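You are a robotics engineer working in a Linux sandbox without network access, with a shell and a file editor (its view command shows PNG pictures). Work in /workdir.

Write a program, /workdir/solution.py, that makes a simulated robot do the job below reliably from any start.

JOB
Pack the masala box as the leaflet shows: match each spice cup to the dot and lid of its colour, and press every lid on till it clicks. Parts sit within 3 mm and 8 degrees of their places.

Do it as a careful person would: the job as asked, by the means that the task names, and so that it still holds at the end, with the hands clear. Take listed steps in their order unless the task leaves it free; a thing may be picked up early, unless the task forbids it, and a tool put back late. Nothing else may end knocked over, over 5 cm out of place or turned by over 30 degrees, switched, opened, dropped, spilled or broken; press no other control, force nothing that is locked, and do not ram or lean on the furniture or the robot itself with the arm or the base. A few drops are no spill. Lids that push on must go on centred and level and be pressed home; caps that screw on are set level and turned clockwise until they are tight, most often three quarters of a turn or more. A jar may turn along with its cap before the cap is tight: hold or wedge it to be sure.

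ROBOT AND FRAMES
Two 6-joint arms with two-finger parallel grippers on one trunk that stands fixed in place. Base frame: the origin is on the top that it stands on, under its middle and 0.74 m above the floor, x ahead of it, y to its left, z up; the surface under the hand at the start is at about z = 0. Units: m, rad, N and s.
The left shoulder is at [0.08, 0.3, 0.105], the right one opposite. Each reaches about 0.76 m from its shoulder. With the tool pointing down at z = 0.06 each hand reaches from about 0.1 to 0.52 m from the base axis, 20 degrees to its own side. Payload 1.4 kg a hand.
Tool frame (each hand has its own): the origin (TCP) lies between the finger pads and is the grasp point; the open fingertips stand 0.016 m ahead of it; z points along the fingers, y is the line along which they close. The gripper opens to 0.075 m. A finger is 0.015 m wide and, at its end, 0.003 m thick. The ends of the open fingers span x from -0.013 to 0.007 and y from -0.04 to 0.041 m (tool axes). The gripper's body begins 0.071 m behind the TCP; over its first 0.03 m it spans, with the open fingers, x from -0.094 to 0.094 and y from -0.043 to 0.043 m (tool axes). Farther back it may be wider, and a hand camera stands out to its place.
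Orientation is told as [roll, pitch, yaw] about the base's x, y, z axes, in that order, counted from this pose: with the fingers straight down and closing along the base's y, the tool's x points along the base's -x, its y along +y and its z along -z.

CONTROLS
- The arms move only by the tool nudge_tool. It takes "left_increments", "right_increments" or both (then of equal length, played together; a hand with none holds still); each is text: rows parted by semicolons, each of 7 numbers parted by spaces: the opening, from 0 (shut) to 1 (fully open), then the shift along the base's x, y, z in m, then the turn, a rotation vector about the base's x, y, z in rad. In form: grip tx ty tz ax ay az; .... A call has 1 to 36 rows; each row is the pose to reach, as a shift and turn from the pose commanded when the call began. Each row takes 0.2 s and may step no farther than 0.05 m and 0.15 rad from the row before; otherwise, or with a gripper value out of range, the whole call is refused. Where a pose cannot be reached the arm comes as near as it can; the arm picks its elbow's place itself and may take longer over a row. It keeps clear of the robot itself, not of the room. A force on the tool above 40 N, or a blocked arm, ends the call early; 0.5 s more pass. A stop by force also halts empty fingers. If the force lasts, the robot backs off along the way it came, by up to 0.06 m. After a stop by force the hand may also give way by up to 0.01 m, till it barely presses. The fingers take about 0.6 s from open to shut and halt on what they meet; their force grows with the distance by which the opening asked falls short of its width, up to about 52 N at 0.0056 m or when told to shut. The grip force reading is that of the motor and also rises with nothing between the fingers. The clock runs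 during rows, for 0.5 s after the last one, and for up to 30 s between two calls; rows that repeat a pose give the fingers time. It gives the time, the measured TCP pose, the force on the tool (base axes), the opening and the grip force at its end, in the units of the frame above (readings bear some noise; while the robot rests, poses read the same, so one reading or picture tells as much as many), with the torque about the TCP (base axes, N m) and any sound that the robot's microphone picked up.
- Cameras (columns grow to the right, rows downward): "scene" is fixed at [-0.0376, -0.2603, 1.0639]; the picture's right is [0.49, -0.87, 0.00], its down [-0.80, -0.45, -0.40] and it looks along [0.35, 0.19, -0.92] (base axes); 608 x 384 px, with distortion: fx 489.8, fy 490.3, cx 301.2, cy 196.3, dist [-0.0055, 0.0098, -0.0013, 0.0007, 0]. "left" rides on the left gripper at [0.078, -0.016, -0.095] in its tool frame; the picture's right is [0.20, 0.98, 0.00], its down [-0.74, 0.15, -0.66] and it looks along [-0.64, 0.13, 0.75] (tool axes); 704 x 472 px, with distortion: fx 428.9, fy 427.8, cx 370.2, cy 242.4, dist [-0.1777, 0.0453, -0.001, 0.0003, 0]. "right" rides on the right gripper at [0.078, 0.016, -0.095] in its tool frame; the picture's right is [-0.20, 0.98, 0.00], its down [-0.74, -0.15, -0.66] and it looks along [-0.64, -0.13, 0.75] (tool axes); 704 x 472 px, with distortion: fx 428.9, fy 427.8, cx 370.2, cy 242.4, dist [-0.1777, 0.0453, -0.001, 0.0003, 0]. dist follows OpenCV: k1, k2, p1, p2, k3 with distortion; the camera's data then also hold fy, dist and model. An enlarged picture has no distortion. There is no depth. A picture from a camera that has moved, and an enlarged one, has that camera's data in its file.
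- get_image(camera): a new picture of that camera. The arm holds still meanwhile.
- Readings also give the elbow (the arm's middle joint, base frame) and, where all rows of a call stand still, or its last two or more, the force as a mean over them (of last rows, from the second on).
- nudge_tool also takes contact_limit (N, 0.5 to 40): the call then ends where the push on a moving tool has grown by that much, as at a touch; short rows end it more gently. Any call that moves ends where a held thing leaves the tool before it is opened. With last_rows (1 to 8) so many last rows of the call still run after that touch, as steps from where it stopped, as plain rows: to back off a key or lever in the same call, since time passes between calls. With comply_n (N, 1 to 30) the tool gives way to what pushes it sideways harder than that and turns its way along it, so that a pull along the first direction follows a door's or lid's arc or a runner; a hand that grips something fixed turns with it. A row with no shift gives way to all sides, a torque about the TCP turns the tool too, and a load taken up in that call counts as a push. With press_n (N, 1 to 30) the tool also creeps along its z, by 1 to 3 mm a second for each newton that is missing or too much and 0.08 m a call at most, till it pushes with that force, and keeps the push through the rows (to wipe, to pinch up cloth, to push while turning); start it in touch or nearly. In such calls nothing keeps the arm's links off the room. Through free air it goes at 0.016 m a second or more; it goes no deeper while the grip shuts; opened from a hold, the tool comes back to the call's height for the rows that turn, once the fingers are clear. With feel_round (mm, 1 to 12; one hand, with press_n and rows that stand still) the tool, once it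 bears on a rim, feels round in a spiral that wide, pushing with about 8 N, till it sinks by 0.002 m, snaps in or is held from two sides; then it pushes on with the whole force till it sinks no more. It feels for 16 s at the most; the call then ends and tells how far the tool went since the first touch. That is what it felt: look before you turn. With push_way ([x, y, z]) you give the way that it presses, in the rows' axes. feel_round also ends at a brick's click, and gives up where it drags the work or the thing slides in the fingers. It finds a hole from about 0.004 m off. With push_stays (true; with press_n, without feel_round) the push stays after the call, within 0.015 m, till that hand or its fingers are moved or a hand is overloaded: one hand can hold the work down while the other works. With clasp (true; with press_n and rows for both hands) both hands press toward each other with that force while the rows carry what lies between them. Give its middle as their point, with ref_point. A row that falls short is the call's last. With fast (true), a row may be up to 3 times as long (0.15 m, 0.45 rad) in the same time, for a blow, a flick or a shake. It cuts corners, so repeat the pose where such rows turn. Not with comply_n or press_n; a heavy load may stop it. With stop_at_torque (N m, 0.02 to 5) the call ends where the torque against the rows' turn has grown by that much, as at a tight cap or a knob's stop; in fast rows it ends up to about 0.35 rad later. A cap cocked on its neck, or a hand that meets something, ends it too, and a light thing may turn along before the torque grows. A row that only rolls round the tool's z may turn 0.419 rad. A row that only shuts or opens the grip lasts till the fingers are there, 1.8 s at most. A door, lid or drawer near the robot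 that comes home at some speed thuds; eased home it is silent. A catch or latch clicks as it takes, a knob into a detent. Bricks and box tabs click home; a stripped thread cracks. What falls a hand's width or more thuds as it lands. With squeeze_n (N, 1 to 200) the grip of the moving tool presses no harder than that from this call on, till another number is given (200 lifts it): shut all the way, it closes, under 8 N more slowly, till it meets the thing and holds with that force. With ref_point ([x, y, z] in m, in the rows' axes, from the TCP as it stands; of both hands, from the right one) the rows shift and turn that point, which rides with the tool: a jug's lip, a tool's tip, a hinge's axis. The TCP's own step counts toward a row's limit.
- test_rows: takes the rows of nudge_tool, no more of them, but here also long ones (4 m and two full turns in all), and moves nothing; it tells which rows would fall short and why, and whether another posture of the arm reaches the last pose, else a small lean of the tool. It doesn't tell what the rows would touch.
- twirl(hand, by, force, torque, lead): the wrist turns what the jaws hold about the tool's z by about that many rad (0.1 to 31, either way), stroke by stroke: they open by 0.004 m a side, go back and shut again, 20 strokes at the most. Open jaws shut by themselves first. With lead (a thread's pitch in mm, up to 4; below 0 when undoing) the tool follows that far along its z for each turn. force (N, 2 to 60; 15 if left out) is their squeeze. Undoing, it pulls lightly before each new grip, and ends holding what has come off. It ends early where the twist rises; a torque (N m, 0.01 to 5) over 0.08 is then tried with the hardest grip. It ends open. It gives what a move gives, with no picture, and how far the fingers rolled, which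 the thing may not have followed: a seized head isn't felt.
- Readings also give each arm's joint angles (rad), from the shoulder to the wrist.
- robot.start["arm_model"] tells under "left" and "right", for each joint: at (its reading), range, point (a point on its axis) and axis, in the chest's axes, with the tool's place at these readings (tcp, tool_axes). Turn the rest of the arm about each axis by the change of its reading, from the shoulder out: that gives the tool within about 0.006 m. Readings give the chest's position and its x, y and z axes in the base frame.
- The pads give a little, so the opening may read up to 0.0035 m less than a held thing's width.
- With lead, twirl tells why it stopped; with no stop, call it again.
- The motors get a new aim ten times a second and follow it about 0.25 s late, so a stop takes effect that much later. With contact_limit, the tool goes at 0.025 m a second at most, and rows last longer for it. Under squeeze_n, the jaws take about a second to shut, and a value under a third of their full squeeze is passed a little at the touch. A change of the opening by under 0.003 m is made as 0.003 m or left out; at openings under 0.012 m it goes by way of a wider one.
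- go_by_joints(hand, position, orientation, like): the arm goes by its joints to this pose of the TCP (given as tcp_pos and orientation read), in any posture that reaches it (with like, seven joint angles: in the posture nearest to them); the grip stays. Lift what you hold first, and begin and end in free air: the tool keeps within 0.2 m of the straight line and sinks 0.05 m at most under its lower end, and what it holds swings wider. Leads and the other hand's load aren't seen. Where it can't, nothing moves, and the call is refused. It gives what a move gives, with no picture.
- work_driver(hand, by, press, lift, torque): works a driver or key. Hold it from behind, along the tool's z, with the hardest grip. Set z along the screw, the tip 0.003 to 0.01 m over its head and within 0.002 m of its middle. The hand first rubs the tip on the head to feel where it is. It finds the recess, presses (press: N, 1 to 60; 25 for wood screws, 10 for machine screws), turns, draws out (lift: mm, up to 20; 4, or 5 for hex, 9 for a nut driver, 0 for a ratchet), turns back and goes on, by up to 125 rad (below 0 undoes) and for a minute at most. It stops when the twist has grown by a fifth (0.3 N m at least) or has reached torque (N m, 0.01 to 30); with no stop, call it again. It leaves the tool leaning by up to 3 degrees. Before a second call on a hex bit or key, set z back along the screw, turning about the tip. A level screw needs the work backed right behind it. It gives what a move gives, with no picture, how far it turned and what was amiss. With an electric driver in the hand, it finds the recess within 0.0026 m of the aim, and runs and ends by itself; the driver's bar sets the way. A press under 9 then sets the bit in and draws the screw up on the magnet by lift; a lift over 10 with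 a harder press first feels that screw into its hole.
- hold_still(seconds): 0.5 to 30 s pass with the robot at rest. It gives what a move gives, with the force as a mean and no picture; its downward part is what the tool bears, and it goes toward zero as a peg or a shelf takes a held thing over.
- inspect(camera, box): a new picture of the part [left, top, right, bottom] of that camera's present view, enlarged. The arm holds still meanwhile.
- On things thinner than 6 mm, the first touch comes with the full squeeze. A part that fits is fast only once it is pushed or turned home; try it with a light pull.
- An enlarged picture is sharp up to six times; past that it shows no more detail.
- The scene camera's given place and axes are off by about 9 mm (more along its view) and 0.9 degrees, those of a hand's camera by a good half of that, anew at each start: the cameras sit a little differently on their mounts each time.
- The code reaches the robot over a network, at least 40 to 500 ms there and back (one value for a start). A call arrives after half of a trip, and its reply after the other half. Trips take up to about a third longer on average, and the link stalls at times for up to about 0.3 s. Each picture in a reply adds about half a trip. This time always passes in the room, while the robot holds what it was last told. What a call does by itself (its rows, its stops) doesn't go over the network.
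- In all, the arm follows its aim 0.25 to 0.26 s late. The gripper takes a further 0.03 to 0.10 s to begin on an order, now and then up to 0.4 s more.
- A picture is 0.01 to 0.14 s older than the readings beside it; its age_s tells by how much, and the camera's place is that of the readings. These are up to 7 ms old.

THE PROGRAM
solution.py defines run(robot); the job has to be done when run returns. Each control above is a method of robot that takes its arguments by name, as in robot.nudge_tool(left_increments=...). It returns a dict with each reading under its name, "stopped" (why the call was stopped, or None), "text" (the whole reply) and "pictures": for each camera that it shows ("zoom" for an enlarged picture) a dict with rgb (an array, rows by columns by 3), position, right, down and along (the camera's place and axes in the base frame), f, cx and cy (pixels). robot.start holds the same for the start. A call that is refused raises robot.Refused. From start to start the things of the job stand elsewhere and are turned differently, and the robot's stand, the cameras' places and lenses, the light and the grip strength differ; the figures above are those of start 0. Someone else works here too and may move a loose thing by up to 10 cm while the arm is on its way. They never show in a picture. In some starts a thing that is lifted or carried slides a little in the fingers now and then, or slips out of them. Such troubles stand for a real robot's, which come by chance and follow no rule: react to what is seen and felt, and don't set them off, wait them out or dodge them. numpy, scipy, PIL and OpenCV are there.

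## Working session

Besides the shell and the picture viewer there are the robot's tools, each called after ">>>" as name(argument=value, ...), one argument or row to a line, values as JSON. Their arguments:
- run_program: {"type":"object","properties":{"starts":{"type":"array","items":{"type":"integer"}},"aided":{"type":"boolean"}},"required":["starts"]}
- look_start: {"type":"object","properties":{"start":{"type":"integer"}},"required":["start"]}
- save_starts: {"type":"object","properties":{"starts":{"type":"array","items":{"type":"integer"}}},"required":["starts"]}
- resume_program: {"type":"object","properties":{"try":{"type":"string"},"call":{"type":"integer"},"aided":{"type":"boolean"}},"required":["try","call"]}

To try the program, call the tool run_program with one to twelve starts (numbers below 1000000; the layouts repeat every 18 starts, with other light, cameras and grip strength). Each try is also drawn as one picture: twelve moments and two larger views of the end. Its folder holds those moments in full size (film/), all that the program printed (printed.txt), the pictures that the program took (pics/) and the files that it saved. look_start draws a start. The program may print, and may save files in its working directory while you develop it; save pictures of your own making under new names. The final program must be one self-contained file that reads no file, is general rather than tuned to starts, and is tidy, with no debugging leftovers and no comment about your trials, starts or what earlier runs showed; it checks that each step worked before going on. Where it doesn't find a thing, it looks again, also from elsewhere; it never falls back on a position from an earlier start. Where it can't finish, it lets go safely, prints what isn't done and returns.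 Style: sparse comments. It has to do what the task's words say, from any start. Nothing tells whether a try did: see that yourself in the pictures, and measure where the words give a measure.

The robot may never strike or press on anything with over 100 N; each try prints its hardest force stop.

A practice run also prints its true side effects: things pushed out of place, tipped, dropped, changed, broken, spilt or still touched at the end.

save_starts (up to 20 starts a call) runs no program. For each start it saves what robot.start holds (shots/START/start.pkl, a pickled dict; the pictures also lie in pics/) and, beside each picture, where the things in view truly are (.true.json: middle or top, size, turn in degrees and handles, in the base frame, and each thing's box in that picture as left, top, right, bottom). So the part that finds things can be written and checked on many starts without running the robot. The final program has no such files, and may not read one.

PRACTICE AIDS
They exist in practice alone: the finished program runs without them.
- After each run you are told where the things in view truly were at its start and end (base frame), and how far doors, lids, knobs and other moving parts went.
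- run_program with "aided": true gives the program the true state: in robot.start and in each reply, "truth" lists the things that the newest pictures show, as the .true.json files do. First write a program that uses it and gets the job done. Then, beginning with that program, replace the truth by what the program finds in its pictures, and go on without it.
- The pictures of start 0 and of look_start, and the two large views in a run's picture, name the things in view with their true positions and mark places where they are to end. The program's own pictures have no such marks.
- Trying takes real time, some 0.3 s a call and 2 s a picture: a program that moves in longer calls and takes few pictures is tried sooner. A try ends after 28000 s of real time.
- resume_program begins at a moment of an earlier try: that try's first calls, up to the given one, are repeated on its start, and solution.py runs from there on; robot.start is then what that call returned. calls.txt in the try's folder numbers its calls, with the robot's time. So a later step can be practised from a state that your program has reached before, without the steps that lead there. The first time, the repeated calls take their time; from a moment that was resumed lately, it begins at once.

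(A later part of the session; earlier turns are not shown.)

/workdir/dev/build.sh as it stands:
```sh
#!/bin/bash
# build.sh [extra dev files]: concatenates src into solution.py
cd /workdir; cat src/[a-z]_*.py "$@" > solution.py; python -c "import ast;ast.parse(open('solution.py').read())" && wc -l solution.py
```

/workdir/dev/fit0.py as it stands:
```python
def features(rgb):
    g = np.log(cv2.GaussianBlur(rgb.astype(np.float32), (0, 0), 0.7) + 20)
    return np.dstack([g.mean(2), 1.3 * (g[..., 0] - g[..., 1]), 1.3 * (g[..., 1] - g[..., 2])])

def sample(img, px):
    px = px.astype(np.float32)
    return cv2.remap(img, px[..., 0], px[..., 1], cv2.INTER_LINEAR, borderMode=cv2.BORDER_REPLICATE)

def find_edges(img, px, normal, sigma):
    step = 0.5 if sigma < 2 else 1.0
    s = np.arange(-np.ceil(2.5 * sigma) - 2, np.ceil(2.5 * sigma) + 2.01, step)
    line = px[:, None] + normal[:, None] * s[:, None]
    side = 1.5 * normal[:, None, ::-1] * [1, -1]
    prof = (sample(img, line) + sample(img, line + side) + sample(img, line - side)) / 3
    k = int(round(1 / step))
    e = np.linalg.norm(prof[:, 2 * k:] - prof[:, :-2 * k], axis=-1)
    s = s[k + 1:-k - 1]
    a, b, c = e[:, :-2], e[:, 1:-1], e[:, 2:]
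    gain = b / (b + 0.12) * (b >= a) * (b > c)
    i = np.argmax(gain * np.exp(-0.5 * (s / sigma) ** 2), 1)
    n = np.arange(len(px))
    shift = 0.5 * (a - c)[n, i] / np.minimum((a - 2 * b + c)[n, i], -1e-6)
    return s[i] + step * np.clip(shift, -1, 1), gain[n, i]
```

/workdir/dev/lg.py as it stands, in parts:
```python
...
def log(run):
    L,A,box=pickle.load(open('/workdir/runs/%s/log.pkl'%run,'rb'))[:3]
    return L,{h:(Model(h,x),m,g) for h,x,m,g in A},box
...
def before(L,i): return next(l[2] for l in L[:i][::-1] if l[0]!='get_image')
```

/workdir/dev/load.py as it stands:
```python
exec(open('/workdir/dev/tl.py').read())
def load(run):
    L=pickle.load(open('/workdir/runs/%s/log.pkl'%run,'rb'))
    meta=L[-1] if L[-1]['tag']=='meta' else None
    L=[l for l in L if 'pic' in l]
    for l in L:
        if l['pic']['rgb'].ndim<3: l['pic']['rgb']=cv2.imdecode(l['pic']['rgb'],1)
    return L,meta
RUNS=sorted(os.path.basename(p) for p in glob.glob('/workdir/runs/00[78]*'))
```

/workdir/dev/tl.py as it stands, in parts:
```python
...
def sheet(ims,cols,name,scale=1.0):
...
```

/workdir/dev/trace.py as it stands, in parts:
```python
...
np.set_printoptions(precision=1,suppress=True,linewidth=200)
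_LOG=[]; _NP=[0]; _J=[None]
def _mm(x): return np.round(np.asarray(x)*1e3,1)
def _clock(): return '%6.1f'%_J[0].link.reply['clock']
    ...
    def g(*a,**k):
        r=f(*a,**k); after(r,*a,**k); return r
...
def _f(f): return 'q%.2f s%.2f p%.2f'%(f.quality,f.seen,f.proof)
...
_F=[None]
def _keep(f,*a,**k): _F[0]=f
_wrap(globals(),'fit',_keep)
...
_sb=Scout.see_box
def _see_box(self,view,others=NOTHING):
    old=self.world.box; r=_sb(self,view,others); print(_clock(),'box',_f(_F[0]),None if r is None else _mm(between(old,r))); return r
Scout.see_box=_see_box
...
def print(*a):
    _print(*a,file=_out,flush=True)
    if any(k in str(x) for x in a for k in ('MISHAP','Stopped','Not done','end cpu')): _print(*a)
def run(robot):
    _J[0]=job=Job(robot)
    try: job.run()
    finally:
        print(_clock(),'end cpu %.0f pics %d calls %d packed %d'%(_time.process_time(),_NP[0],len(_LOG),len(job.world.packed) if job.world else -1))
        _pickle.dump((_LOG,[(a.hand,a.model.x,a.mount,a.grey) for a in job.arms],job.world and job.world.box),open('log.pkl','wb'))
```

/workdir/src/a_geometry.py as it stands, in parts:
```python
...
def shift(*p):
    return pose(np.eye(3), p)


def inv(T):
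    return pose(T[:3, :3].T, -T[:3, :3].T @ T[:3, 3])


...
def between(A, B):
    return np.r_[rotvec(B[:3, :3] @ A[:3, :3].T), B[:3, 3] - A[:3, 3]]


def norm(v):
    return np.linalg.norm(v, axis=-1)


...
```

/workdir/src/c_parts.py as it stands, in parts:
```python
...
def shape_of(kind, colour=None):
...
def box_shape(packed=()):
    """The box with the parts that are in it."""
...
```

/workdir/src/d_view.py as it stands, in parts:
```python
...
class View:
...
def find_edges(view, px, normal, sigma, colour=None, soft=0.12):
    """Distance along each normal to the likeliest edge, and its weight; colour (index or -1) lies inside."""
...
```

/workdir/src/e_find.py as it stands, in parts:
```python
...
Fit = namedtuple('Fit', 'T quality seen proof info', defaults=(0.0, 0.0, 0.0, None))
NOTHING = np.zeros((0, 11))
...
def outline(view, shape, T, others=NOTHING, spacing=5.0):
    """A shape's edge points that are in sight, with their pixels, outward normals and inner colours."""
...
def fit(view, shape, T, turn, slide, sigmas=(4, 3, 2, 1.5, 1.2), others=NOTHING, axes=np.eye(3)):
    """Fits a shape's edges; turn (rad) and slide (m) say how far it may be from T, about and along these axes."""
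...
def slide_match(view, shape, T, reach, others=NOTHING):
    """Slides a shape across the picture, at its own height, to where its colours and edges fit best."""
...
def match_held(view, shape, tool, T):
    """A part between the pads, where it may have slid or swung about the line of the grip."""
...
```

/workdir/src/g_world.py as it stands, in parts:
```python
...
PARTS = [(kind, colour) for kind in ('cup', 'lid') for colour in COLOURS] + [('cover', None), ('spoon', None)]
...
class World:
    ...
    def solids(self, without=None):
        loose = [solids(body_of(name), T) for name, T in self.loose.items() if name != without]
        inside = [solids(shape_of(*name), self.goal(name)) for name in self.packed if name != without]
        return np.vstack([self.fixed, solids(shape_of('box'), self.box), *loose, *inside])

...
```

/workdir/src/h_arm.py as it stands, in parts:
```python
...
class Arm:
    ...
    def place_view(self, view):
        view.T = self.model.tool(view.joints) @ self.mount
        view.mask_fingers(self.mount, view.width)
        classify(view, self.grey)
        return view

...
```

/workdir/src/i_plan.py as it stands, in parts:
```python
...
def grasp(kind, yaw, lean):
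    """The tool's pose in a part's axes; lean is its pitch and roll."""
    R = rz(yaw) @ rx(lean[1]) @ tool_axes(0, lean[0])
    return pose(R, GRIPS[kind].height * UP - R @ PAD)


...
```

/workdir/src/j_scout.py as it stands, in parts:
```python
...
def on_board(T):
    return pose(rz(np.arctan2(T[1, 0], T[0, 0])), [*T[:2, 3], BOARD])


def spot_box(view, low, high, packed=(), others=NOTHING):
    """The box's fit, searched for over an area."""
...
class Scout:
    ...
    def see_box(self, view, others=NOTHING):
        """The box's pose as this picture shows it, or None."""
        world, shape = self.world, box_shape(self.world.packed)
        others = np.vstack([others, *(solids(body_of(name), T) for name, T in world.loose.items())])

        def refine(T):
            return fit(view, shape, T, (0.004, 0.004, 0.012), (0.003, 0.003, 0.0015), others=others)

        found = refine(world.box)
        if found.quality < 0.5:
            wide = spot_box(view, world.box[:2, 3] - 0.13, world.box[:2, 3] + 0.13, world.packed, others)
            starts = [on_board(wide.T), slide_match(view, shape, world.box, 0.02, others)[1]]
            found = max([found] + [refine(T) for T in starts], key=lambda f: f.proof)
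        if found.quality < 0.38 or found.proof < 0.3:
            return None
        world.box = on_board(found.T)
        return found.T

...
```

```bash
cd /workdir && cut -c1-190 runs/012_start8/trace.txt | awk 'NR<40 || NR>175' | head -120; ls runs/012_start8/pics | tail -70 | head -20
```

```text
  10.1 calibrate 3 [423.5 228.3  12. ] 0.2 4.4
  15.4 calibrate 4 [422.4 227.7  12. ] 0.9 3.4
  34.7 calibrate 7 [428.1 233.   12. ] 1.0 3.8
  55.8 calibrate 9 [429.2 233.6  12. ] 0.8 3.9
  55.8 surveyed; missing [] cpu 28
  55.8 PLAN ('cup', 'yellow') [493.6 403.8  11. ] t0 0.1 left [13.  0. 13.] None
  81.5 #33 observe ('cup', 'yellow') ('q0.74 s1.00 p0.78', [491.0, 405.2, 11.6], 0)
  88.6 #38   settled [-0.8  0.3  0.9] [ 0.3  1.5 -1.9]
  90.5 #39 {'squeeze_n': 25} None [] [ 0.  -1.  -0.1] w 50.4 23.8
  91.7 #41 load cup q0.79 s0.80 p0.71 pt [0.1 0.2 0.9] lean [12.8  0. ] w 50.4
  94.6 #43 load cup q0.78 s0.80 p0.70 pt [0.1 0.2 0.9] lean [12.8  0. ] w 50.4
  94.6 box q0.76 s0.53 p2.26 [-0.8 -0.5  1.1 -0.1  0.4  0.1]
  95.8 #45 load cup q0.76 s0.80 p0.61 pt [0.1 0.2 0.9] lean [12.8  0. ] w 50.4
  95.8 box q0.75 s0.55 p2.23 [-0.8 -0.3 -4.1 -0.6 -0.7 -0.4]
 100.8 #50   settled [ 0.7 -0.2 -0.5] [ 0.6 -2.1  1.5]
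 105.7 box q0.67 s0.63 p2.16 [-0.8 -0.4  2.7  0.1  0.7 -0.1]
 105.7 #55 VERIFY ('cup', 'yellow') q0.65 s1.00 p0.53 [-0.9  0.1 -0.1] tilt 0.2
 105.7 PLAN ('cup', 'red') [395.8 583.6  10.8] t2 0.5 left [13.  0. 50.] None
 108.7 #57 observe ('cup', 'red') ('q0.66 s1.00 p0.58', [395.3, 582.6, 10.6], 2)
 116.1 #62   settled [ 0.6  0.2 -1. ] [-3.  -1.9 -1.8]
 118.3 #63 {'squeeze_n': 25} None [] [0.2 0.4 0.8] w 51.0 23.3
 119.5 #65 load cup q0.69 s0.80 p0.51 pt [-0.4  0.2 -1.3] lean [11.3  0.2] w 51.0
 126.3 #68 load cup q0.79 s0.79 p0.70 pt [-0.5  0.3 -1.6] lean [12.5  0.5] w 51.0
 126.3 box q0.69 s0.36 p1.38 [-5.2 -2.7  1.3  1.   0.4 -0.2]
 127.5 #70 load cup q0.77 s0.79 p0.63 pt [-0.4  0.3 -1.7] lean [12.6  0.5] w 51.0
 127.5 box q0.70 s0.38 p1.28 [-6.  -6.2  5.8 -0.5  0.3 -1. ]
 131.7 #74   settled [-0.2 -0.4  0.1] [-2.7  1.5  0.2]
 136.6 box q0.65 s0.41 p1.36 [-4.5 -7.5  0.5  0.2  0.3 -0.5]
 136.6 #79 VERIFY ('cup', 'red') q0.57 s0.89 p0.37 [0.3 1.3 0.6] tilt 0.7
 136.6 PLAN ('cup', 'green') [491.5 493.   11.1] t0 0.5 left [20.  0. 24.] None
 141.2 #81 observe ('cup', 'green') ('q0.62 s1.00 p0.64', [490.1, 494.2, 11.0], 0)
 146.2 #83   settled [ 0.1 -0.   0.6] [ 4.1 -1.   4.4]
 148.1 #84 {'squeeze_n': 25} None [] [2.5 1.4 3.5] w 51.0 23.8
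 149.3 #86 load cup q0.73 s0.81 p0.65 pt [-0.   0.4 -0.1] lean [19.9  0.3] w 51.0
 153.0 #88 load cup q0.71 s0.81 p0.68 pt [ 0.2  0.3 -0.3] lean [19.9  0.3] w 51.0
 153.0 box q0.55 s0.35 p0.85 [-4.  -6.7 -7.6 -0.3 -0.1 -0.8]
 154.4 #90 load cup q0.75 s0.80 p0.72 pt [ 0.3  0.2 -0.5] lean [20.   0.3] w 51.0
 154.4 box q0.55 s0.40 p0.92 [-4.3 -6.2 -2.  -0.3  0.4 -0.9]
 159.6 #95   settled [-0.6  0.1 -0.4] [ 1.3  5.4 -2.6]
 442.7 box q0.52 s0.69 p3.21 [ 4.1  0.7  2.8  1.3  2.  -0.8]
 444.4 #326 load lid q0.63 s0.77 p0.56 pt [ 1.8  0.2 -0.6] lean [12.6  0.3] w 13.3
 444.4 box q0.49 s0.62 p2.27 [ 1.4  1.6  3.5 -0.5 -0.2 -0.8]
 449.5 #331   settled [-0.8  0.4 -0.4] [2.2 1.9 1.9]
 452.5 #332 {'press_n': 28, 'push_way': [0, 0, -1]} None ['heard: snap'] [-2.4  0.3 25.5] w 13.5 40.2
 456.1 box q0.54 s0.78 p3.82 [ 0.2  1.  -5.2 -0.1 -2.1 -0.3]
 456.1 #336 VERIFY ('lid', 'orange') q0.71 s1.00 p0.82 [-0.1 -0.1 -0.3] tilt 0.4
 456.1 PLAN ('cover', None) [ 450.8 -117.5   12.2] t0 2.1 left [ 32.   0. -47.] None
 458.9 #338 observe ('cover', None) ('q0.50 s0.67 p1.53', [451.3, -112.3, 9.3], 0)
 461.9 #340   settled [-0.7  0.3 -0.1] [-2.1 -0.8 -1.6]
 463.1 #341 {'squeeze_n': 200} None [] [-0.6  0.2  1.8] w 26.0 51.1
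 464.3 #343 load cover q0.43 s0.60 p0.70 pt [ 0.9  0.1 -0.8] lean [32.4 -0.1] w 26.0
 469.5 #345 load cover q0.33 s0.60 p0.14 pt [ 0.9  0.1 -0.8] lean [32.4 -0.1] w 26.0
 469.5 box q0.43 s0.49 p1.27 [ -7.1   1.9 -11.9  -0.6   0.2  -0.2]
 472.2 #347 load cover q0.38 s0.60 p0.29 pt [ 0.9  0.1 -0.8] lean [32.3 -0.1] w 26.0
 472.2 box q0.36 s0.65 p0.65 None
 472.2 #347 MISHAP ('cover', None) the box is not where it was
 472.2 #348 load cover q0.38 s0.60 p0.29 pt [ 0.9  0.1 -0.8] lean [32.3 -0.1] w 26.0
 477.9 #350 load cover q0.36 s0.60 p0.24 pt [ 0.9  0.1 -0.9] lean [32.4 -0.1] w 26.0
 480.8 #352 load cover q0.44 s0.60 p0.63 pt [ 0.9  0.1 -0.8] lean [32.4 -0.1] w 26.0
 488.7 box q0.57 s0.94 p5.16 [ 1.   0.8 15.2  1.4  1.  -0.6]
 488.7 PLAN ('cover', None) [299.8 450.8  12. ] t0 0.1 left [13.  0. 32.] None
 491.1 #359 observe ('cover', None) ('q0.62 s0.64 p1.87', [301.3, 450.8, 11.4], 0)
 494.2 #361   settled [-0.2 -0.1  0.6] [-1.  -3.4  1.5]
 495.6 #362 {'squeeze_n': 200} None [] [-1.3 -1.9  0. ] w 26.1 50.5
 496.8 #364 load cover q0.53 s0.58 p0.89 pt [-0.1  0.2 -0.7] lean [13.2  0.2] w 26.1
 501.4 #366 load cover q0.42 s0.59 p0.31 pt [-0.1  0.2 -0.8] lean [13.2  0.1] w 26.1
 501.4 box q0.46 s0.65 p1.98 [-5.1  2.2 -3.2  0.   0.1 -0.3]
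 504.4 #368 load cover q0.51 s0.58 p0.67 pt [-0.1  0.2 -0.7] lean [13.3  0.2] w 26.1
 504.4 box q0.37 s0.66 p0.84 None
 504.4 #368 MISHAP ('cover', None) the box is not where it was
 504.4 #369 load cover q0.51 s0.58 p0.68 pt [-0.1  0.2 -0.7] lean [13.3  0.2] w 26.1
 510.1 #371 load cover q0.53 s0.58 p0.82 pt [-0.2  0.1 -0.7] lean [13.3  0.2] w 26.1
 513.1 #373 load cover q0.52 s0.59 p0.85 pt [-0.1  0.2 -0.7] lean [13.2  0.2] w 26.1
 520.6 box q0.56 s0.95 p5.03 [ 0.2  0.7  3.5  0.  -0.1 -0.4]
 520.6 PLAN ('cover', None) [354.8 475.8  12. ] t0 0.1 left [13.  0. 31.] None
 523.0 #380 observe ('cover', None) ('q0.61 s0.64 p1.80', [356.7, 474.7, 11.7], 0)
 528.5 #385   settled [-0.2  0.6  0.2] [-2.6 -2.2  0.6]
 529.7 #386 {'squeeze_n': 200} None [] [-1.2 -0.4  0.1] w 26.0 50.2
 531.0 #388 load cover q0.53 s0.58 p0.86 pt [0.9 0.2 0.7] lean [13.   0.4] w 26.0
 535.3 #390 load cover q0.44 s0.58 p0.35 pt [0.9 0.1 0.6] lean [13.   0.3] w 26.0
 535.3 box q0.46 s0.65 p1.90 [-4.8  2.5 -3.7 -0.1 -0.  -0.5]
 538.0 #392 load cover q0.52 s0.58 p0.71 pt [0.9 0.2 0.7] lean [13.1  0.4] w 26.0
 538.0 box q0.36 s0.65 p0.84 None
 538.0 #392 MISHAP ('cover', None) the box is not where it was
 538.0 #393 load cover q0.52 s0.58 p0.70 pt [0.9 0.2 0.7] lean [13.1  0.4] w 26.0
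 543.5 #395 load cover q0.54 s0.58 p0.86 pt [0.7 0.1 0.6] lean [13.1  0.3] w 26.0
 546.6 #397 load cover q0.54 s0.58 p0.88 pt [0.9 0.2 0.6] lean [13.   0.3] w 26.0
 554.0 box q0.56 s0.94 p5.09 [ 1.2 -0.3  5.   0.4  0.4  0.1]
 554.0 PLAN ('cover', None) [354.8 475.8  12. ] t0 0.2 left [13.  0. 61.] None
 557.4 #404 observe ('cover', None) ('q0.60 s0.64 p1.74', [355.9, 474.8, 11.9], 0)
 563.2 #409   settled [0.7 0.4 0. ] [ 2.7 -4.6 -1.7]
 564.4 #410 {'squeeze_n': 200} None [] [3.2 1.  1.3] w 26.1 50.6
 565.6 #412 load cover q0.53 s0.59 p0.82 pt [0.7 0.1 0.4] lean [13.6  0.3] w 26.1
 570.5 #414 load cover q0.44 s0.58 p0.33 pt [1.  0.1 0.3] lean [13.5  0.2] w 26.1
 570.5 box q0.46 s0.64 p1.97 [-5.3  2.3 -5.9 -0.3 -0.2 -0.2]
 573.4 #416 load cover q0.52 s0.58 p0.68 pt [1.  0.2 0.4] lean [13.6  0.4] w 26.1
 573.4 box q0.36 s0.65 p0.77 None
 573.4 #416 MISHAP ('cover', None) the box is not where it was
 573.4 #417 load cover q0.52 s0.58 p0.68 pt [1.  0.2 0.4] lean [13.6  0.4] w 26.1
 579.1 #419 load cover q0.53 s0.59 p0.84 pt [0.9 0.1 0.3] lean [13.6  0.3] w 26.1
 582.1 #421 load cover q0.54 s0.58 p0.89 pt [1.  0.1 0.3] lean [13.5  0.3] w 26.1
 589.5 box q0.56 s0.95 p5.11 [ 1.   0.8  3.7  0.4 -0.  -0.6]
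 589.5 PLAN ('cover', None) [354.8 475.8  12. ] t0 0.2 left [13.  0.  1.] None
 591.9 #428 observe ('cover', None) ('q0.61 s0.65 p1.82', [356.6, 475.7, 11.8], 0)
 595.8 #431   settled [-0.1 -0.5 -0.5] [-2.6 -3.7 -1.3]
 597.0 #432 {'squeeze_n': 200} None [] [0.9 2.6 1.4] w 26.0 50.6
 598.2 #434 load cover q0.57 s0.58 p0.99 pt [ 0.3  0.2 -1.3] lean [13.1  0.1] w 26.0
 601.8 #436 load cover q0.46 s0.58 p0.42 pt [ 0.4  0.1 -1.3] lean [13.1  0.1] w 26.0
 601.8 box q0.43 s0.66 p1.54 [-2.9  2.1  0.9 -0.3  0.5 -0.4]
 604.6 #438 load cover q0.51 s0.58 p0.65 pt [ 0.4  0.1 -1.2] lean [13.1  0.1] w 26.0
 604.6 box q0.37 s0.65 p0.83 None
 604.6 #438 MISHAP ('cover', None) the box is not where it was
 604.6 #439 load cover q0.51 s0.58 p0.64 pt [ 0.4  0.1 -1.2] lean [13.1  0.1] w 26.0
 610.3 #441 load cover q0.51 s0.58 p0.71 pt [ 0.3  0.1 -1.3] lean [13.1  0.2] w 26.0
 613.3 #443 load cover q0.54 s0.58 p0.86 pt [ 0.4  0.2 -1.3] lean [13.   0.1] w 26.0
 620.9 box q0.56 s0.95 p5.07 [ 0.2  0.1 -0.1 -0.1 -0.7 -0.2]
 620.9 PLAN ('cover', None) [399.8 485.8  12. ] t0 0.1 left [13.  0. 29.] None
 623.2 #450 observe ('cover', None) ('q0.61 s0.64 p1.85', [401.2, 485.7, 11.3], 0)
 628.0 #454   settled [ 0.4 -0.  -0.8] [-1.3 -4.1 -0. ]
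 629.2 #455 {'squeeze_n': 200} None [] [ 0.3 -0.1 -0.3] w 26.0 51.0
473_left.json
473_left.png
475_left.json
475_left.png
477_left.json
477_left.png
478_left.json
478_left.png
480_left.json
480_left.png
482_left.json
482_left.png
488_left.json
488_left.png
490_left.json
490_left.png
497_left.json
497_left.png
499_left.json
499_left.png
```

```bash
cd /workdir && cat dev/lg.py dev/lab.py; sed -n 1,40p dev/tl.py; ls runs/012_start8/pics | awk -F_ '$1>340 && $1<372' | grep png; grep -n "box q" runs/012_start8/trace.txt | awk '{print $4,$5,$6}' | tr '\n' ';' | cut -c1-1500; grep VERIFY runs/012_start8/trace.txt
```

```text
exec(open('/workdir/dev/lab.py').read())
def log(run):
    L,A,box=pickle.load(open('/workdir/runs/%s/log.pkl'%run,'rb'))[:3]
    return L,{h:(Model(h,x),m,g) for h,x,m,g in A},box
def rows(k): return np.array([r.split() for v in k for r in ([] if 'incr' not in v else k[v].split(';'))],float)
def before(L,i): return next(l[2] for l in L[:i][::-1] if l[0]!='get_image')
# camera pose of every picture from the upright things and the box dots
exec(open('/workdir/dev/load.py').read())
for f in sorted(glob.glob('/workdir/src/[a-z]_*.py')): exec(compile(open(f).read(),f,'exec'))
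NAME=dict(turmeric='yellow',chilli='red',fennel='green',salt='white',mustard='black',cumin='blue',coriander='orange')
def things(run):
    st=int(run.split('start')[1]); out={}
    L,m=load(run); lids=[]
    for t in m['things']:
        n=t['name']
        if n.endswith(' cup'): out['cup',NAME[n.split()[0]]]=t
        elif n=='masala box lid': out['cover',None]=t
        elif n=='spice spoon': out['spoon',None]=t
    full=max([l['truth'] for l in L],key=lambda T:sum(t['name']=='spice cup lid' for t in T))
    lids=[t for t in full if t['name']=='spice cup lid']
    if len(lids)<7:
        import functools
        al=[t for t in m['things'] if t['name']=='spice cup lid']; key=lambda t:tuple(t['centre']); before=set()
        for l in L+[{'truth':json.load(open(f))} for f in []]:
            s=[key(t) for t in l['truth'] if t['name']=='spice cup lid']
            before|={(a,b) for i,a in enumerate(s) for b in s[i+1:]}
        lids=sorted(al,key=lambda t:sum((key(o),key(t)) in before for o in al)-sum((key(t),key(o)) in before for o in al))
        print(run,'sorted lids',len(lids))
    for c,t in zip(COLOURS,lids): out['lid',c]=t
    return L,m,out
import sys,os,pickle,glob,json
exec(open('/workdir/dev/kin.py').read()); exec(open('/workdir/dev/cam.py').read())
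from scipy.optimize import least_squares
np.set_printoptions(precision=4,suppress=True,linewidth=170)
def sheet(ims,cols,name,scale=1.0):
    ims=[cv2.resize(np.ascontiguousarray(i[...,::-1]),None,fx=scale,fy=scale,interpolation=cv2.INTER_AREA if scale<1 else cv2.INTER_CUBIC) for i in ims]
    h=max(i.shape[0] for i in ims);w=max(i.shape[1] for i in ims)
    rows=(len(ims)+cols-1)//cols
    S=np.zeros((rows*h,cols*w,3),np.uint8)
    for k,i in enumerate(ims):
        S[k//cols*h:k//cols*h+i.shape[0],k%cols*w:k%cols*w+i.shape[1]]=i
    cv2.imwrite('/workdir/tmp/'+name+'.png',S)
341_left.png
344_left.png
350_left.png
352_left.png
354_left.png
365_left.png
367_left.png
q0.76 s0.53 p2.26;q0.75 s0.55 p2.23;q0.67 s0.63 p2.16;q0.69 s0.36 p1.38;q0.70 s0.38 p1.28;q0.65 s0.41 p1.36;q0.55 s0.35 p0.85;q0.55 s0.40 p0.92;q0.52 s0.46 p0.98;q0.52 s0.27 p0.72;q0.55 s0.32 p0.87;q0.58 s0.38 p1.10;q0.67 s0.54 p2.61;q0.65 s0.51 p2.26;q0.62 s0.77 p3.15;q0.61 s0.62 p2.81;q0.59 s0.60 p2.61;q0.57 s0.77 p3.18;q0.53 s0.60 p2.32;q0.53 s0.58 p2.16;q0.53 s0.78 p2.85;q0.51 s0.62 p2.13;q0.46 s0.61 p1.54;q0.50 s0.66 p2.06;q0.56 s0.53 p2.30;q0.54 s0.53 p1.90;q0.56 s0.59 p2.47;q0.55 s0.34 p1.43;q0.51 s0.35 p1.32;q0.54 s0.37 p1.59;q0.51 s0.34 p1.42;q0.49 s0.41 p1.56;q0.52 s0.40 p1.69;q0.56 s0.57 p2.98;q0.51 s0.60 p2.16;q0.53 s0.64 p2.93;q0.55 s0.69 p3.52;q0.55 s0.61 p2.93;q0.56 s0.73 p3.78;q0.52 s0.69 p3.21;q0.49 s0.62 p2.27;q0.54 s0.78 p3.82;q0.43 s0.49 p1.27;q0.36 s0.65 p0.65;q0.57 s0.94 p5.16;q0.46 s0.65 p1.98;q0.37 s0.66 p0.84;q0.56 s0.95 p5.03;q0.46 s0.65 p1.90;q0.36 s0.65 p0.84;q0.56 s0.94 p5.09;q0.46 s0.64 p1.97;q0.36 s0.65 p0.77;q0.56 s0.95 p5.11;q0.43 s0.66 p1.54;q0.37 s0.65 p0.83;q0.56 s0.95 p5.07;q0.46 s0.66 p1.94;q0.37 s0.65 p0.83;q0.56 s0.94 p5.05;q0.46 s0.66 p1.91;q0.36 s0.64 p0.80;q0.56 s0.94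 p4.99;q0.45 s0.66 p1.76;q0.37 s0.65 p0.85;
 105.7 #55 VERIFY ('cup', 'yellow') q0.65 s1.00 p0.53 [-0.9  0.1 -0.1] tilt 0.2
 136.6 #79 VERIFY ('cup', 'red') q0.57 s0.89 p0.37 [0.3 1.3 0.6] tilt 0.7
 164.4 #100 VERIFY ('cup', 'green') q0.59 s0.82 p0.47 [-0.3  0.4  0.3] tilt 0.4
 191.9 #124 VERIFY ('cup', 'white') q0.54 s0.85 p0.37 [-0.5 -0.5  0.1] tilt 1.8
 215.1 #143 VERIFY ('cup', 'black') q0.61 s0.84 p0.43 [ 1.  -0.6 -0.2] tilt 0.1
 244.1 #166 VERIFY ('cup', 'blue') q0.68 s0.89 p0.55 [-1.2  0.2  1.1] tilt 0.6
 270.1 #188 VERIFY ('cup', 'orange') q0.67 s0.88 p0.53 [-0.  -1.   0.3] tilt 0.8
 296.1 #211 VERIFY ('lid', 'yellow') q0.76 s1.00 p0.95 [-0.1  0.2  0.1] tilt 0.1
 320.8 #230 VERIFY ('lid', 'red') q0.70 s1.00 p0.76 [ 0.8 -0.6 -0.8] tilt 0.4
 346.4 #251 VERIFY ('lid', 'green') q0.63 s0.93 p0.64 [ 0.4 -0.9 -0.4] tilt 0.3
 379.0 #276 VERIFY ('lid', 'white') q0.65 s0.95 p0.64 [-0.8 -0.6  0.1] tilt 0.2
 402.3 #293 VERIFY ('lid', 'black') q0.46 s1.00 p0.29 [-0.3  0.4  0.7] tilt 0.7
 428.2 #314 VERIFY ('lid', 'blue') q0.69 s1.00 p0.78 [ 0.7 -0.5 -0.5] tilt 0.2
 456.1 #336 VERIFY ('lid', 'orange') q0.71 s1.00 p0.82 [-0.1 -0.1 -0.3] tilt 0.4
```

```bash
cd /workdir && cat > dev/rp.py <<'E'
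exec(open('/workdir/dev/lg.py').read())
from PIL import Image
np.set_printoptions(precision=2,suppress=True,linewidth=170)
def picfile(run,i):
    # i: 1-based number in the trace log
    L=log(run)[0]; n=sum(l[0]=='get_image' for l in L[:i])
    fs=sorted(f for f in glob.glob('/workdir/runs/%s/pics/*.png'%run) if not os.path.basename(f).startswith('000'))
    return fs[n-1]
def view_of(run,i):
    L,A,box=log(run); c,hand,pic=L[i-1][:3]; assert c=='get_image',c
    pic=dict(pic,rgb=np.array(Image.open(picfile(run,i)).convert('RGB')))
    class Lk: reply=before(L,i)
    arm=Arm(Lk,hand); arm.model,arm.mount,arm.grey=A[hand]
    v=View(pic); v.joints,v.width=arm.joints,arm.width
    return arm,arm.place_view(v),box
def draw(view,shape,T,others=NOTHING,im=None,k=2,col=None):
    im=cv2.resize(view.rgb,None,fx=k,fy=k,interpolation=cv2.INTER_CUBIC) if im is None else im
    o=outline(view,shape,T,others)
    if len(o.pts)==0: return im
    gap,w=find_edges(view,o.px,o.normal,1.2,o.colour); sup=w*np.exp(-(gap/(1.5/o.trust**.25))**2)
    for p,s in zip(o.px,sup): cv2.circle(im,tuple(((p+.5)*k-.5).round().astype(int)),1,col or ((0,255,0) if s>.4 else (255,0,255)),-1)
    return im
def ff(f): return 'q%.2f s%.2f p%.2f'%(f.quality,f.seen,f.proof)
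E
cat > tmp/a.py <<'E'
exec(open('dev/rp.py').read())
run='012_start8'; ims=[]
for i in (366,368):
    arm,v,box=view_of(run,i)
    T=arm.T@inv(grasp('cover',0,np.radians([13,0])))
    h=match_held(v,shape_of('cover'),arm.T,T); held=solids(shape_of('cover'),h.T)
    sh=box_shape(set(PARTS[:14]))
    f=fit(v,sh,box,(0.004,0.004,0.012),(0.003,0.003,0.0015),others=held); print(ff(h),ff(f),between(box,f.T)*1e3)
    ims.append(draw(v,shape_of('cover'),h.T,im=draw(v,sh,f.T,held),col=(0,255,255)))
sheet(ims[1:],1,'a')
E
python tmp/a.py
```

```text
q0.42 s0.59 p0.31 q0.46 s0.65 p1.99 [-5.2   2.16  0.12 -0.05  0.52 -0.34]
q0.51 s0.58 p0.67 q0.36 s0.66 p0.84 [ 0.87 -0.68  4.42 -0.07  0.21 -0.23]
```

View /workdir/tmp/a.png

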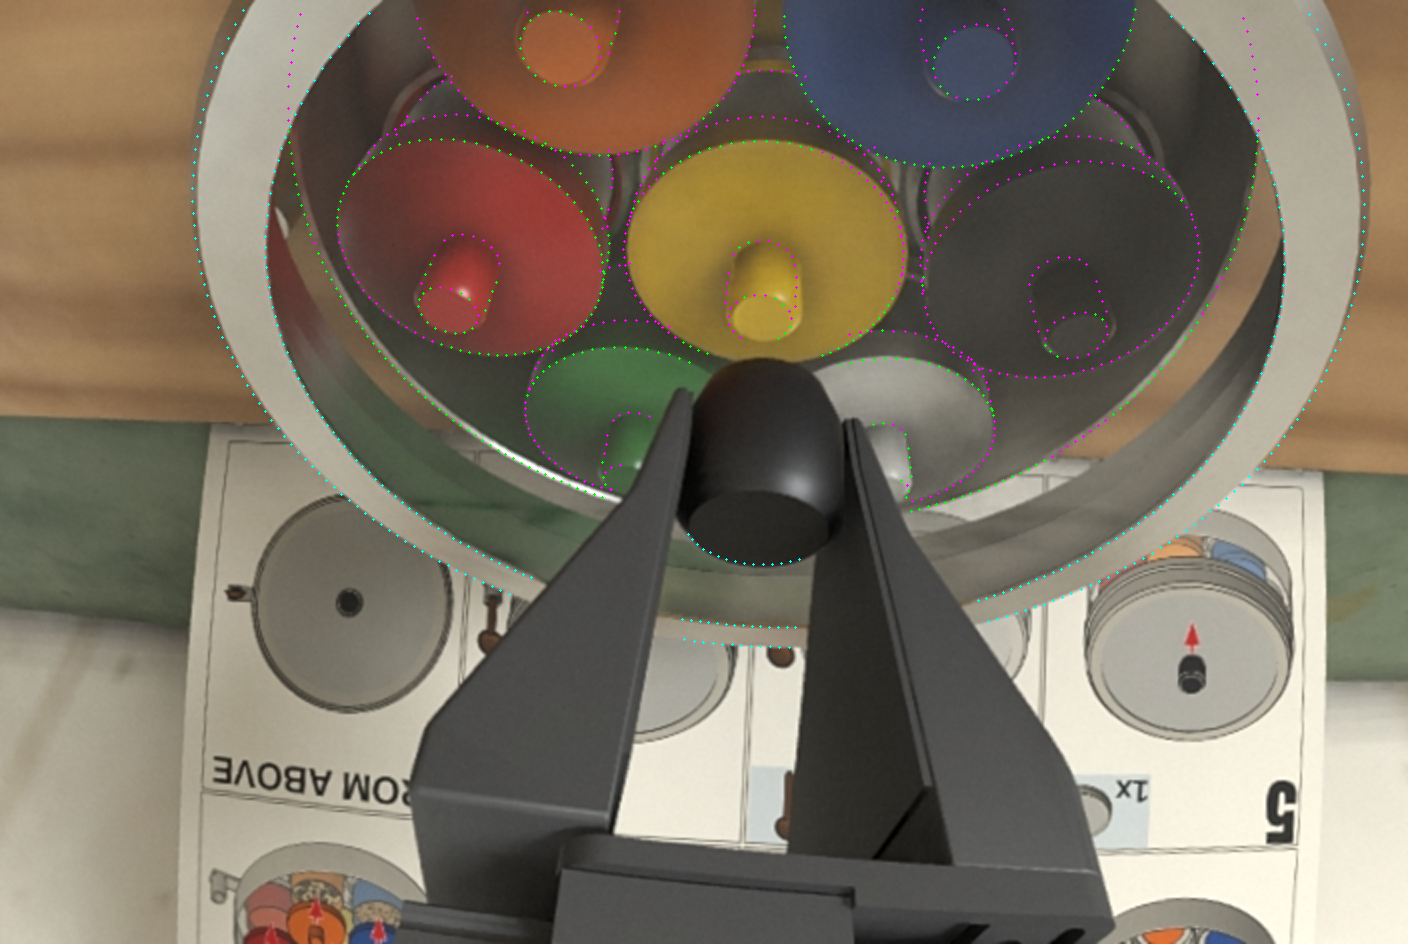

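```bash
cd /workdir && python - <<'E'
p='dev/trace.py'; s=open(p).read()
s=s.replace("""    old=self.world.box; r=_sb""","""    _ST.append(('box',len(_LOG),self.world.box,set(self.world.packed),dict(self.world.loose),others))
    old=self.world.box; r=_sb""").replace("_LOG=[];","_LOG=[]; _ST=[];").replace("job.world and job.world.box),","job.world and job.world.box,_ST),")
open(p,'w').write(s)
E
cat > tmp/a.py <<'E'
exec(open('dev/rp.py').read())
import re
run='012_start8'; rng=np.random.default_rng(0)
T=open('runs/%s/trace.txt'%run).read().split('\n'); packed=set()
for a,b in zip(T,T[1:]):
    m=re.search(r"VERIFY (\(.*?\))",a)
    if m: packed.add(eval(m.group(1)))
    m=re.search(r'#(\d+) load (\w+).*lean \[\s*([-\d.]+)',a)
    if m and ' box q' in b and int(m.group(1))<400:
        i=int(m.group(1)); kind=m.group(2); arm,v,box=view_of(run,i)
        name=PARTS[len(packed)]
        h=match_held(v,shape_of(*name),arm.T,arm.T@inv(grasp(kind,0,np.radians([float(m.group(3)),0])))); held=solids(shape_of(*name),h.T)
        sh=box_shape(packed); rf=lambda T:fit(v,sh,T,(0.004,0.004,0.012),(0.003,0.003,0.0015),others=held)
        f=rf(box); bad=[]; conv=[]
        for d in (0.004,0.004,0.007,0.007,0.012,0.012,0.02,0.03,0.05,0.063,0.063):
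            a_=rng.integers(12)*np.pi/6; g=rf(shift(d*np.cos(a_),d*np.sin(a_),0)@box)
            if norm((g.T-f.T)[:3,3])>0.0015: bad.append((g.quality,norm((g.T-f.T)[:3,3])*1e3))
        print(i,name,ff(f),'bad',np.array(sorted(bad)[::-1][:3]).ravel())
E
python tmp/a.py
```

```text
43 ('cup', 'yellow') q0.76 s0.53 p2.26 bad [ 0.13 63.08  0.1  11.77  0.09 12.78]
45 ('cup', 'yellow') q0.75 s0.55 p2.23 bad [ 0.11  8.97  0.1  10.73  0.08 62.99]
68 ('cup', 'red') q0.69 s0.36 p1.37 bad [ 0.12  5.54  0.1  63.29  0.07 12.28]
70 ('cup', 'red') q0.70 s0.38 p1.28 bad [0.19 1.71 0.12 5.26 0.11 9.97]
88 ('cup', 'green') q0.54 s0.35 p0.84 bad [ 0.1  48.89  0.09 11.58  0.09 10.02]
90 ('cup', 'green') q0.55 s0.40 p0.92 bad [ 0.09  7.49  0.09  7.26  0.08 13.96]
114 ('cup', 'white') q0.52 s0.27 p0.73 bad [ 0.21 51.07  0.17  7.07  0.1  64.34]
116 ('cup', 'white') q0.55 s0.32 p0.87 bad [ 0.16  3.55  0.15  6.34  0.12 47.84]
135 ('cup', 'black') q0.67 s0.54 p2.61 bad [ 0.19  6.48  0.11 20.26  0.1  50.56]
137 ('cup', 'black') q0.65 s0.51 p2.26 bad [ 0.14 14.34  0.11 29.77  0.11 10.48]
156 ('cup', 'blue') q0.61 s0.62 p2.80 bad [ 0.12 13.39  0.12 13.2   0.12  8.12]
158 ('cup', 'blue') q0.59 s0.59 p2.60 bad [ 0.45  1.72  0.13 13.57  0.12  9.43]
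176 ('cup', 'orange') q0.54 s0.60 p2.35 bad [ 0.2   7.42  0.16  6.71  0.16 13.61]
178 ('cup', 'orange') q0.53 s0.58 p2.16 bad [ 0.15 12.54  0.14 63.    0.13 13.56]
199 ('lid', 'yellow') q0.51 s0.62 p2.12 bad [ 0.21 62.77  0.21 62.77  0.14 10.21]
201 ('lid', 'yellow') q0.47 s0.61 p1.61 bad [ 0.19 62.91  0.19 62.91  0.14  8.11]
220 ('lid', 'red') q0.56 s0.53 p2.32 bad [ 0.15  5.16  0.15  7.39  0.11 61.89]
222 ('lid', 'red') q0.54 s0.53 p1.91 bad [0.17 3.9  0.14 9.91 0.13 8.08]
239 ('lid', 'green') q0.55 s0.34 p1.42 bad [ 0.33  1.5   0.14  6.51  0.12 11.96]
241 ('lid', 'green') q0.51 s0.35 p1.32 bad [ 0.19  5.38  0.12 10.43  0.11 63.34]
264 ('lid', 'white') q0.51 s0.34 p1.45 bad [ 0.2   4.08  0.14 63.95  0.14  6.22]
266 ('lid', 'white') q0.49 s0.41 p1.55 bad [ 0.13  7.12  0.13  7.12  0.12 12.27]
285 ('lid', 'black') q0.55 s0.57 p2.96 bad [ 0.27  4.28  0.14 11.33  0.11 12.11]
287 ('lid', 'black') q0.51 s0.60 p2.14 bad [ 0.12  8.11  0.12  7.36  0.12 11.55]
302 ('lid', 'blue') q0.55 s0.69 p3.51 bad [ 0.46  2.23  0.21 62.99  0.21 62.99]
304 ('lid', 'blue') q0.55 s0.61 p2.93 bad [ 0.24  6.97  0.13 12.39  0.13 10.95]
324 ('lid', 'orange') q0.53 s0.69 p3.25 bad [ 0.13  7.89  0.13 11.18  0.12 12.98]
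326 ('lid', 'orange') q0.49 s0.62 p2.27 bad [ 0.18  4.35  0.18 63.89  0.14 62.97]
345 ('cover', None) q0.43 s0.49 p1.27 bad [ 0.1   9.03  0.1  13.25  0.09 18.32]
347 ('cover', None) q0.36 s0.65 p0.65 bad [ 0.21 62.89  0.14  3.81  0.11  9.86]
352 ('cover', None) q0.66 s0.02 p0.14 bad [ 0.67 10.1   0.32  4.97  0.22  8.07]
366 ('cover', None) q0.46 s0.65 p1.99 bad [ 0.19 62.69  0.17 63.63  0.13  5.64]
368 ('cover', None) q0.36 s0.66 p0.84 bad [ 0.22 62.35  0.13  5.31  0.1   5.62]
373 ('cover', None) q0.00 s0.00 p0.00 bad [ 0.05 62.77  0.04 50.49  0.   63.  ]
390 ('cover', None) q0.46 s0.65 p1.91 bad [ 0.19 62.77  0.17  3.51  0.17  3.51]
392 ('cover', None) q0.36 s0.65 p0.84 bad [ 0.18 62.64  0.13  4.39  0.1  11.16]
397 ('cover', None) q0.00 s0.00 p0.00 bad [ 0.05 30.44  0.04 50.22  0.   63.  ]
```

```bash
cd /workdir && python - <<'E'
p='src/j_scout.py'; s=open(p).read()
old=s[s.index("        def refine(T):\n            return fit(view, shape, T, (0.004"):s.index("        world.box = on_board(found.T)\n        return found.T")]
new='''        def better(old, T):
            new = fit(view, shape, T, (0.004, 0.004, 0.012), (0.003, 0.003, 0.0015), others=others)
            return new if new.seen > 0.15 and new.quality > old.quality else old

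        found = better(Fit(world.box), world.box)
        if found.quality < 0.42:
            found = better(found, slide_match(view, shape, world.box, 0.02, others)[1])
        if found.quality < 0.33:
            wide = spot_box(view, world.box[:2, 3] - 0.13, world.box[:2, 3] + 0.13, world.packed, others)
            found = better(found, on_board(wide.T))
        for _ in range(2):
            if norm((found.T - world.box)[:2, 3]) > 0.0015:
                found = better(found, on_board(found.T))
        if found.quality < 0.28:
            return None
'''
s=s.replace(old,new)
open(p,'w').write(s)
p='dev/trace.py'; s=open(p).read()
s=s.replace("""def _keep(f,*a,**k): _F[0]=f""","""def _keep(f,*a,**k): _F.append(f)""")
s=s.replace("""r=_sb(self,view,others); print(_clock(),'box',_f(_F[0]),""","""del _F[:]; r=_sb(self,view,others); print(_clock(),'box',_f(max(_F,key=lambda f:f.quality)),len(_F),""")
open(p,'w').write(s)
E
dev/build.sh dev/trace.py
```

```text
1560 solution.py
```

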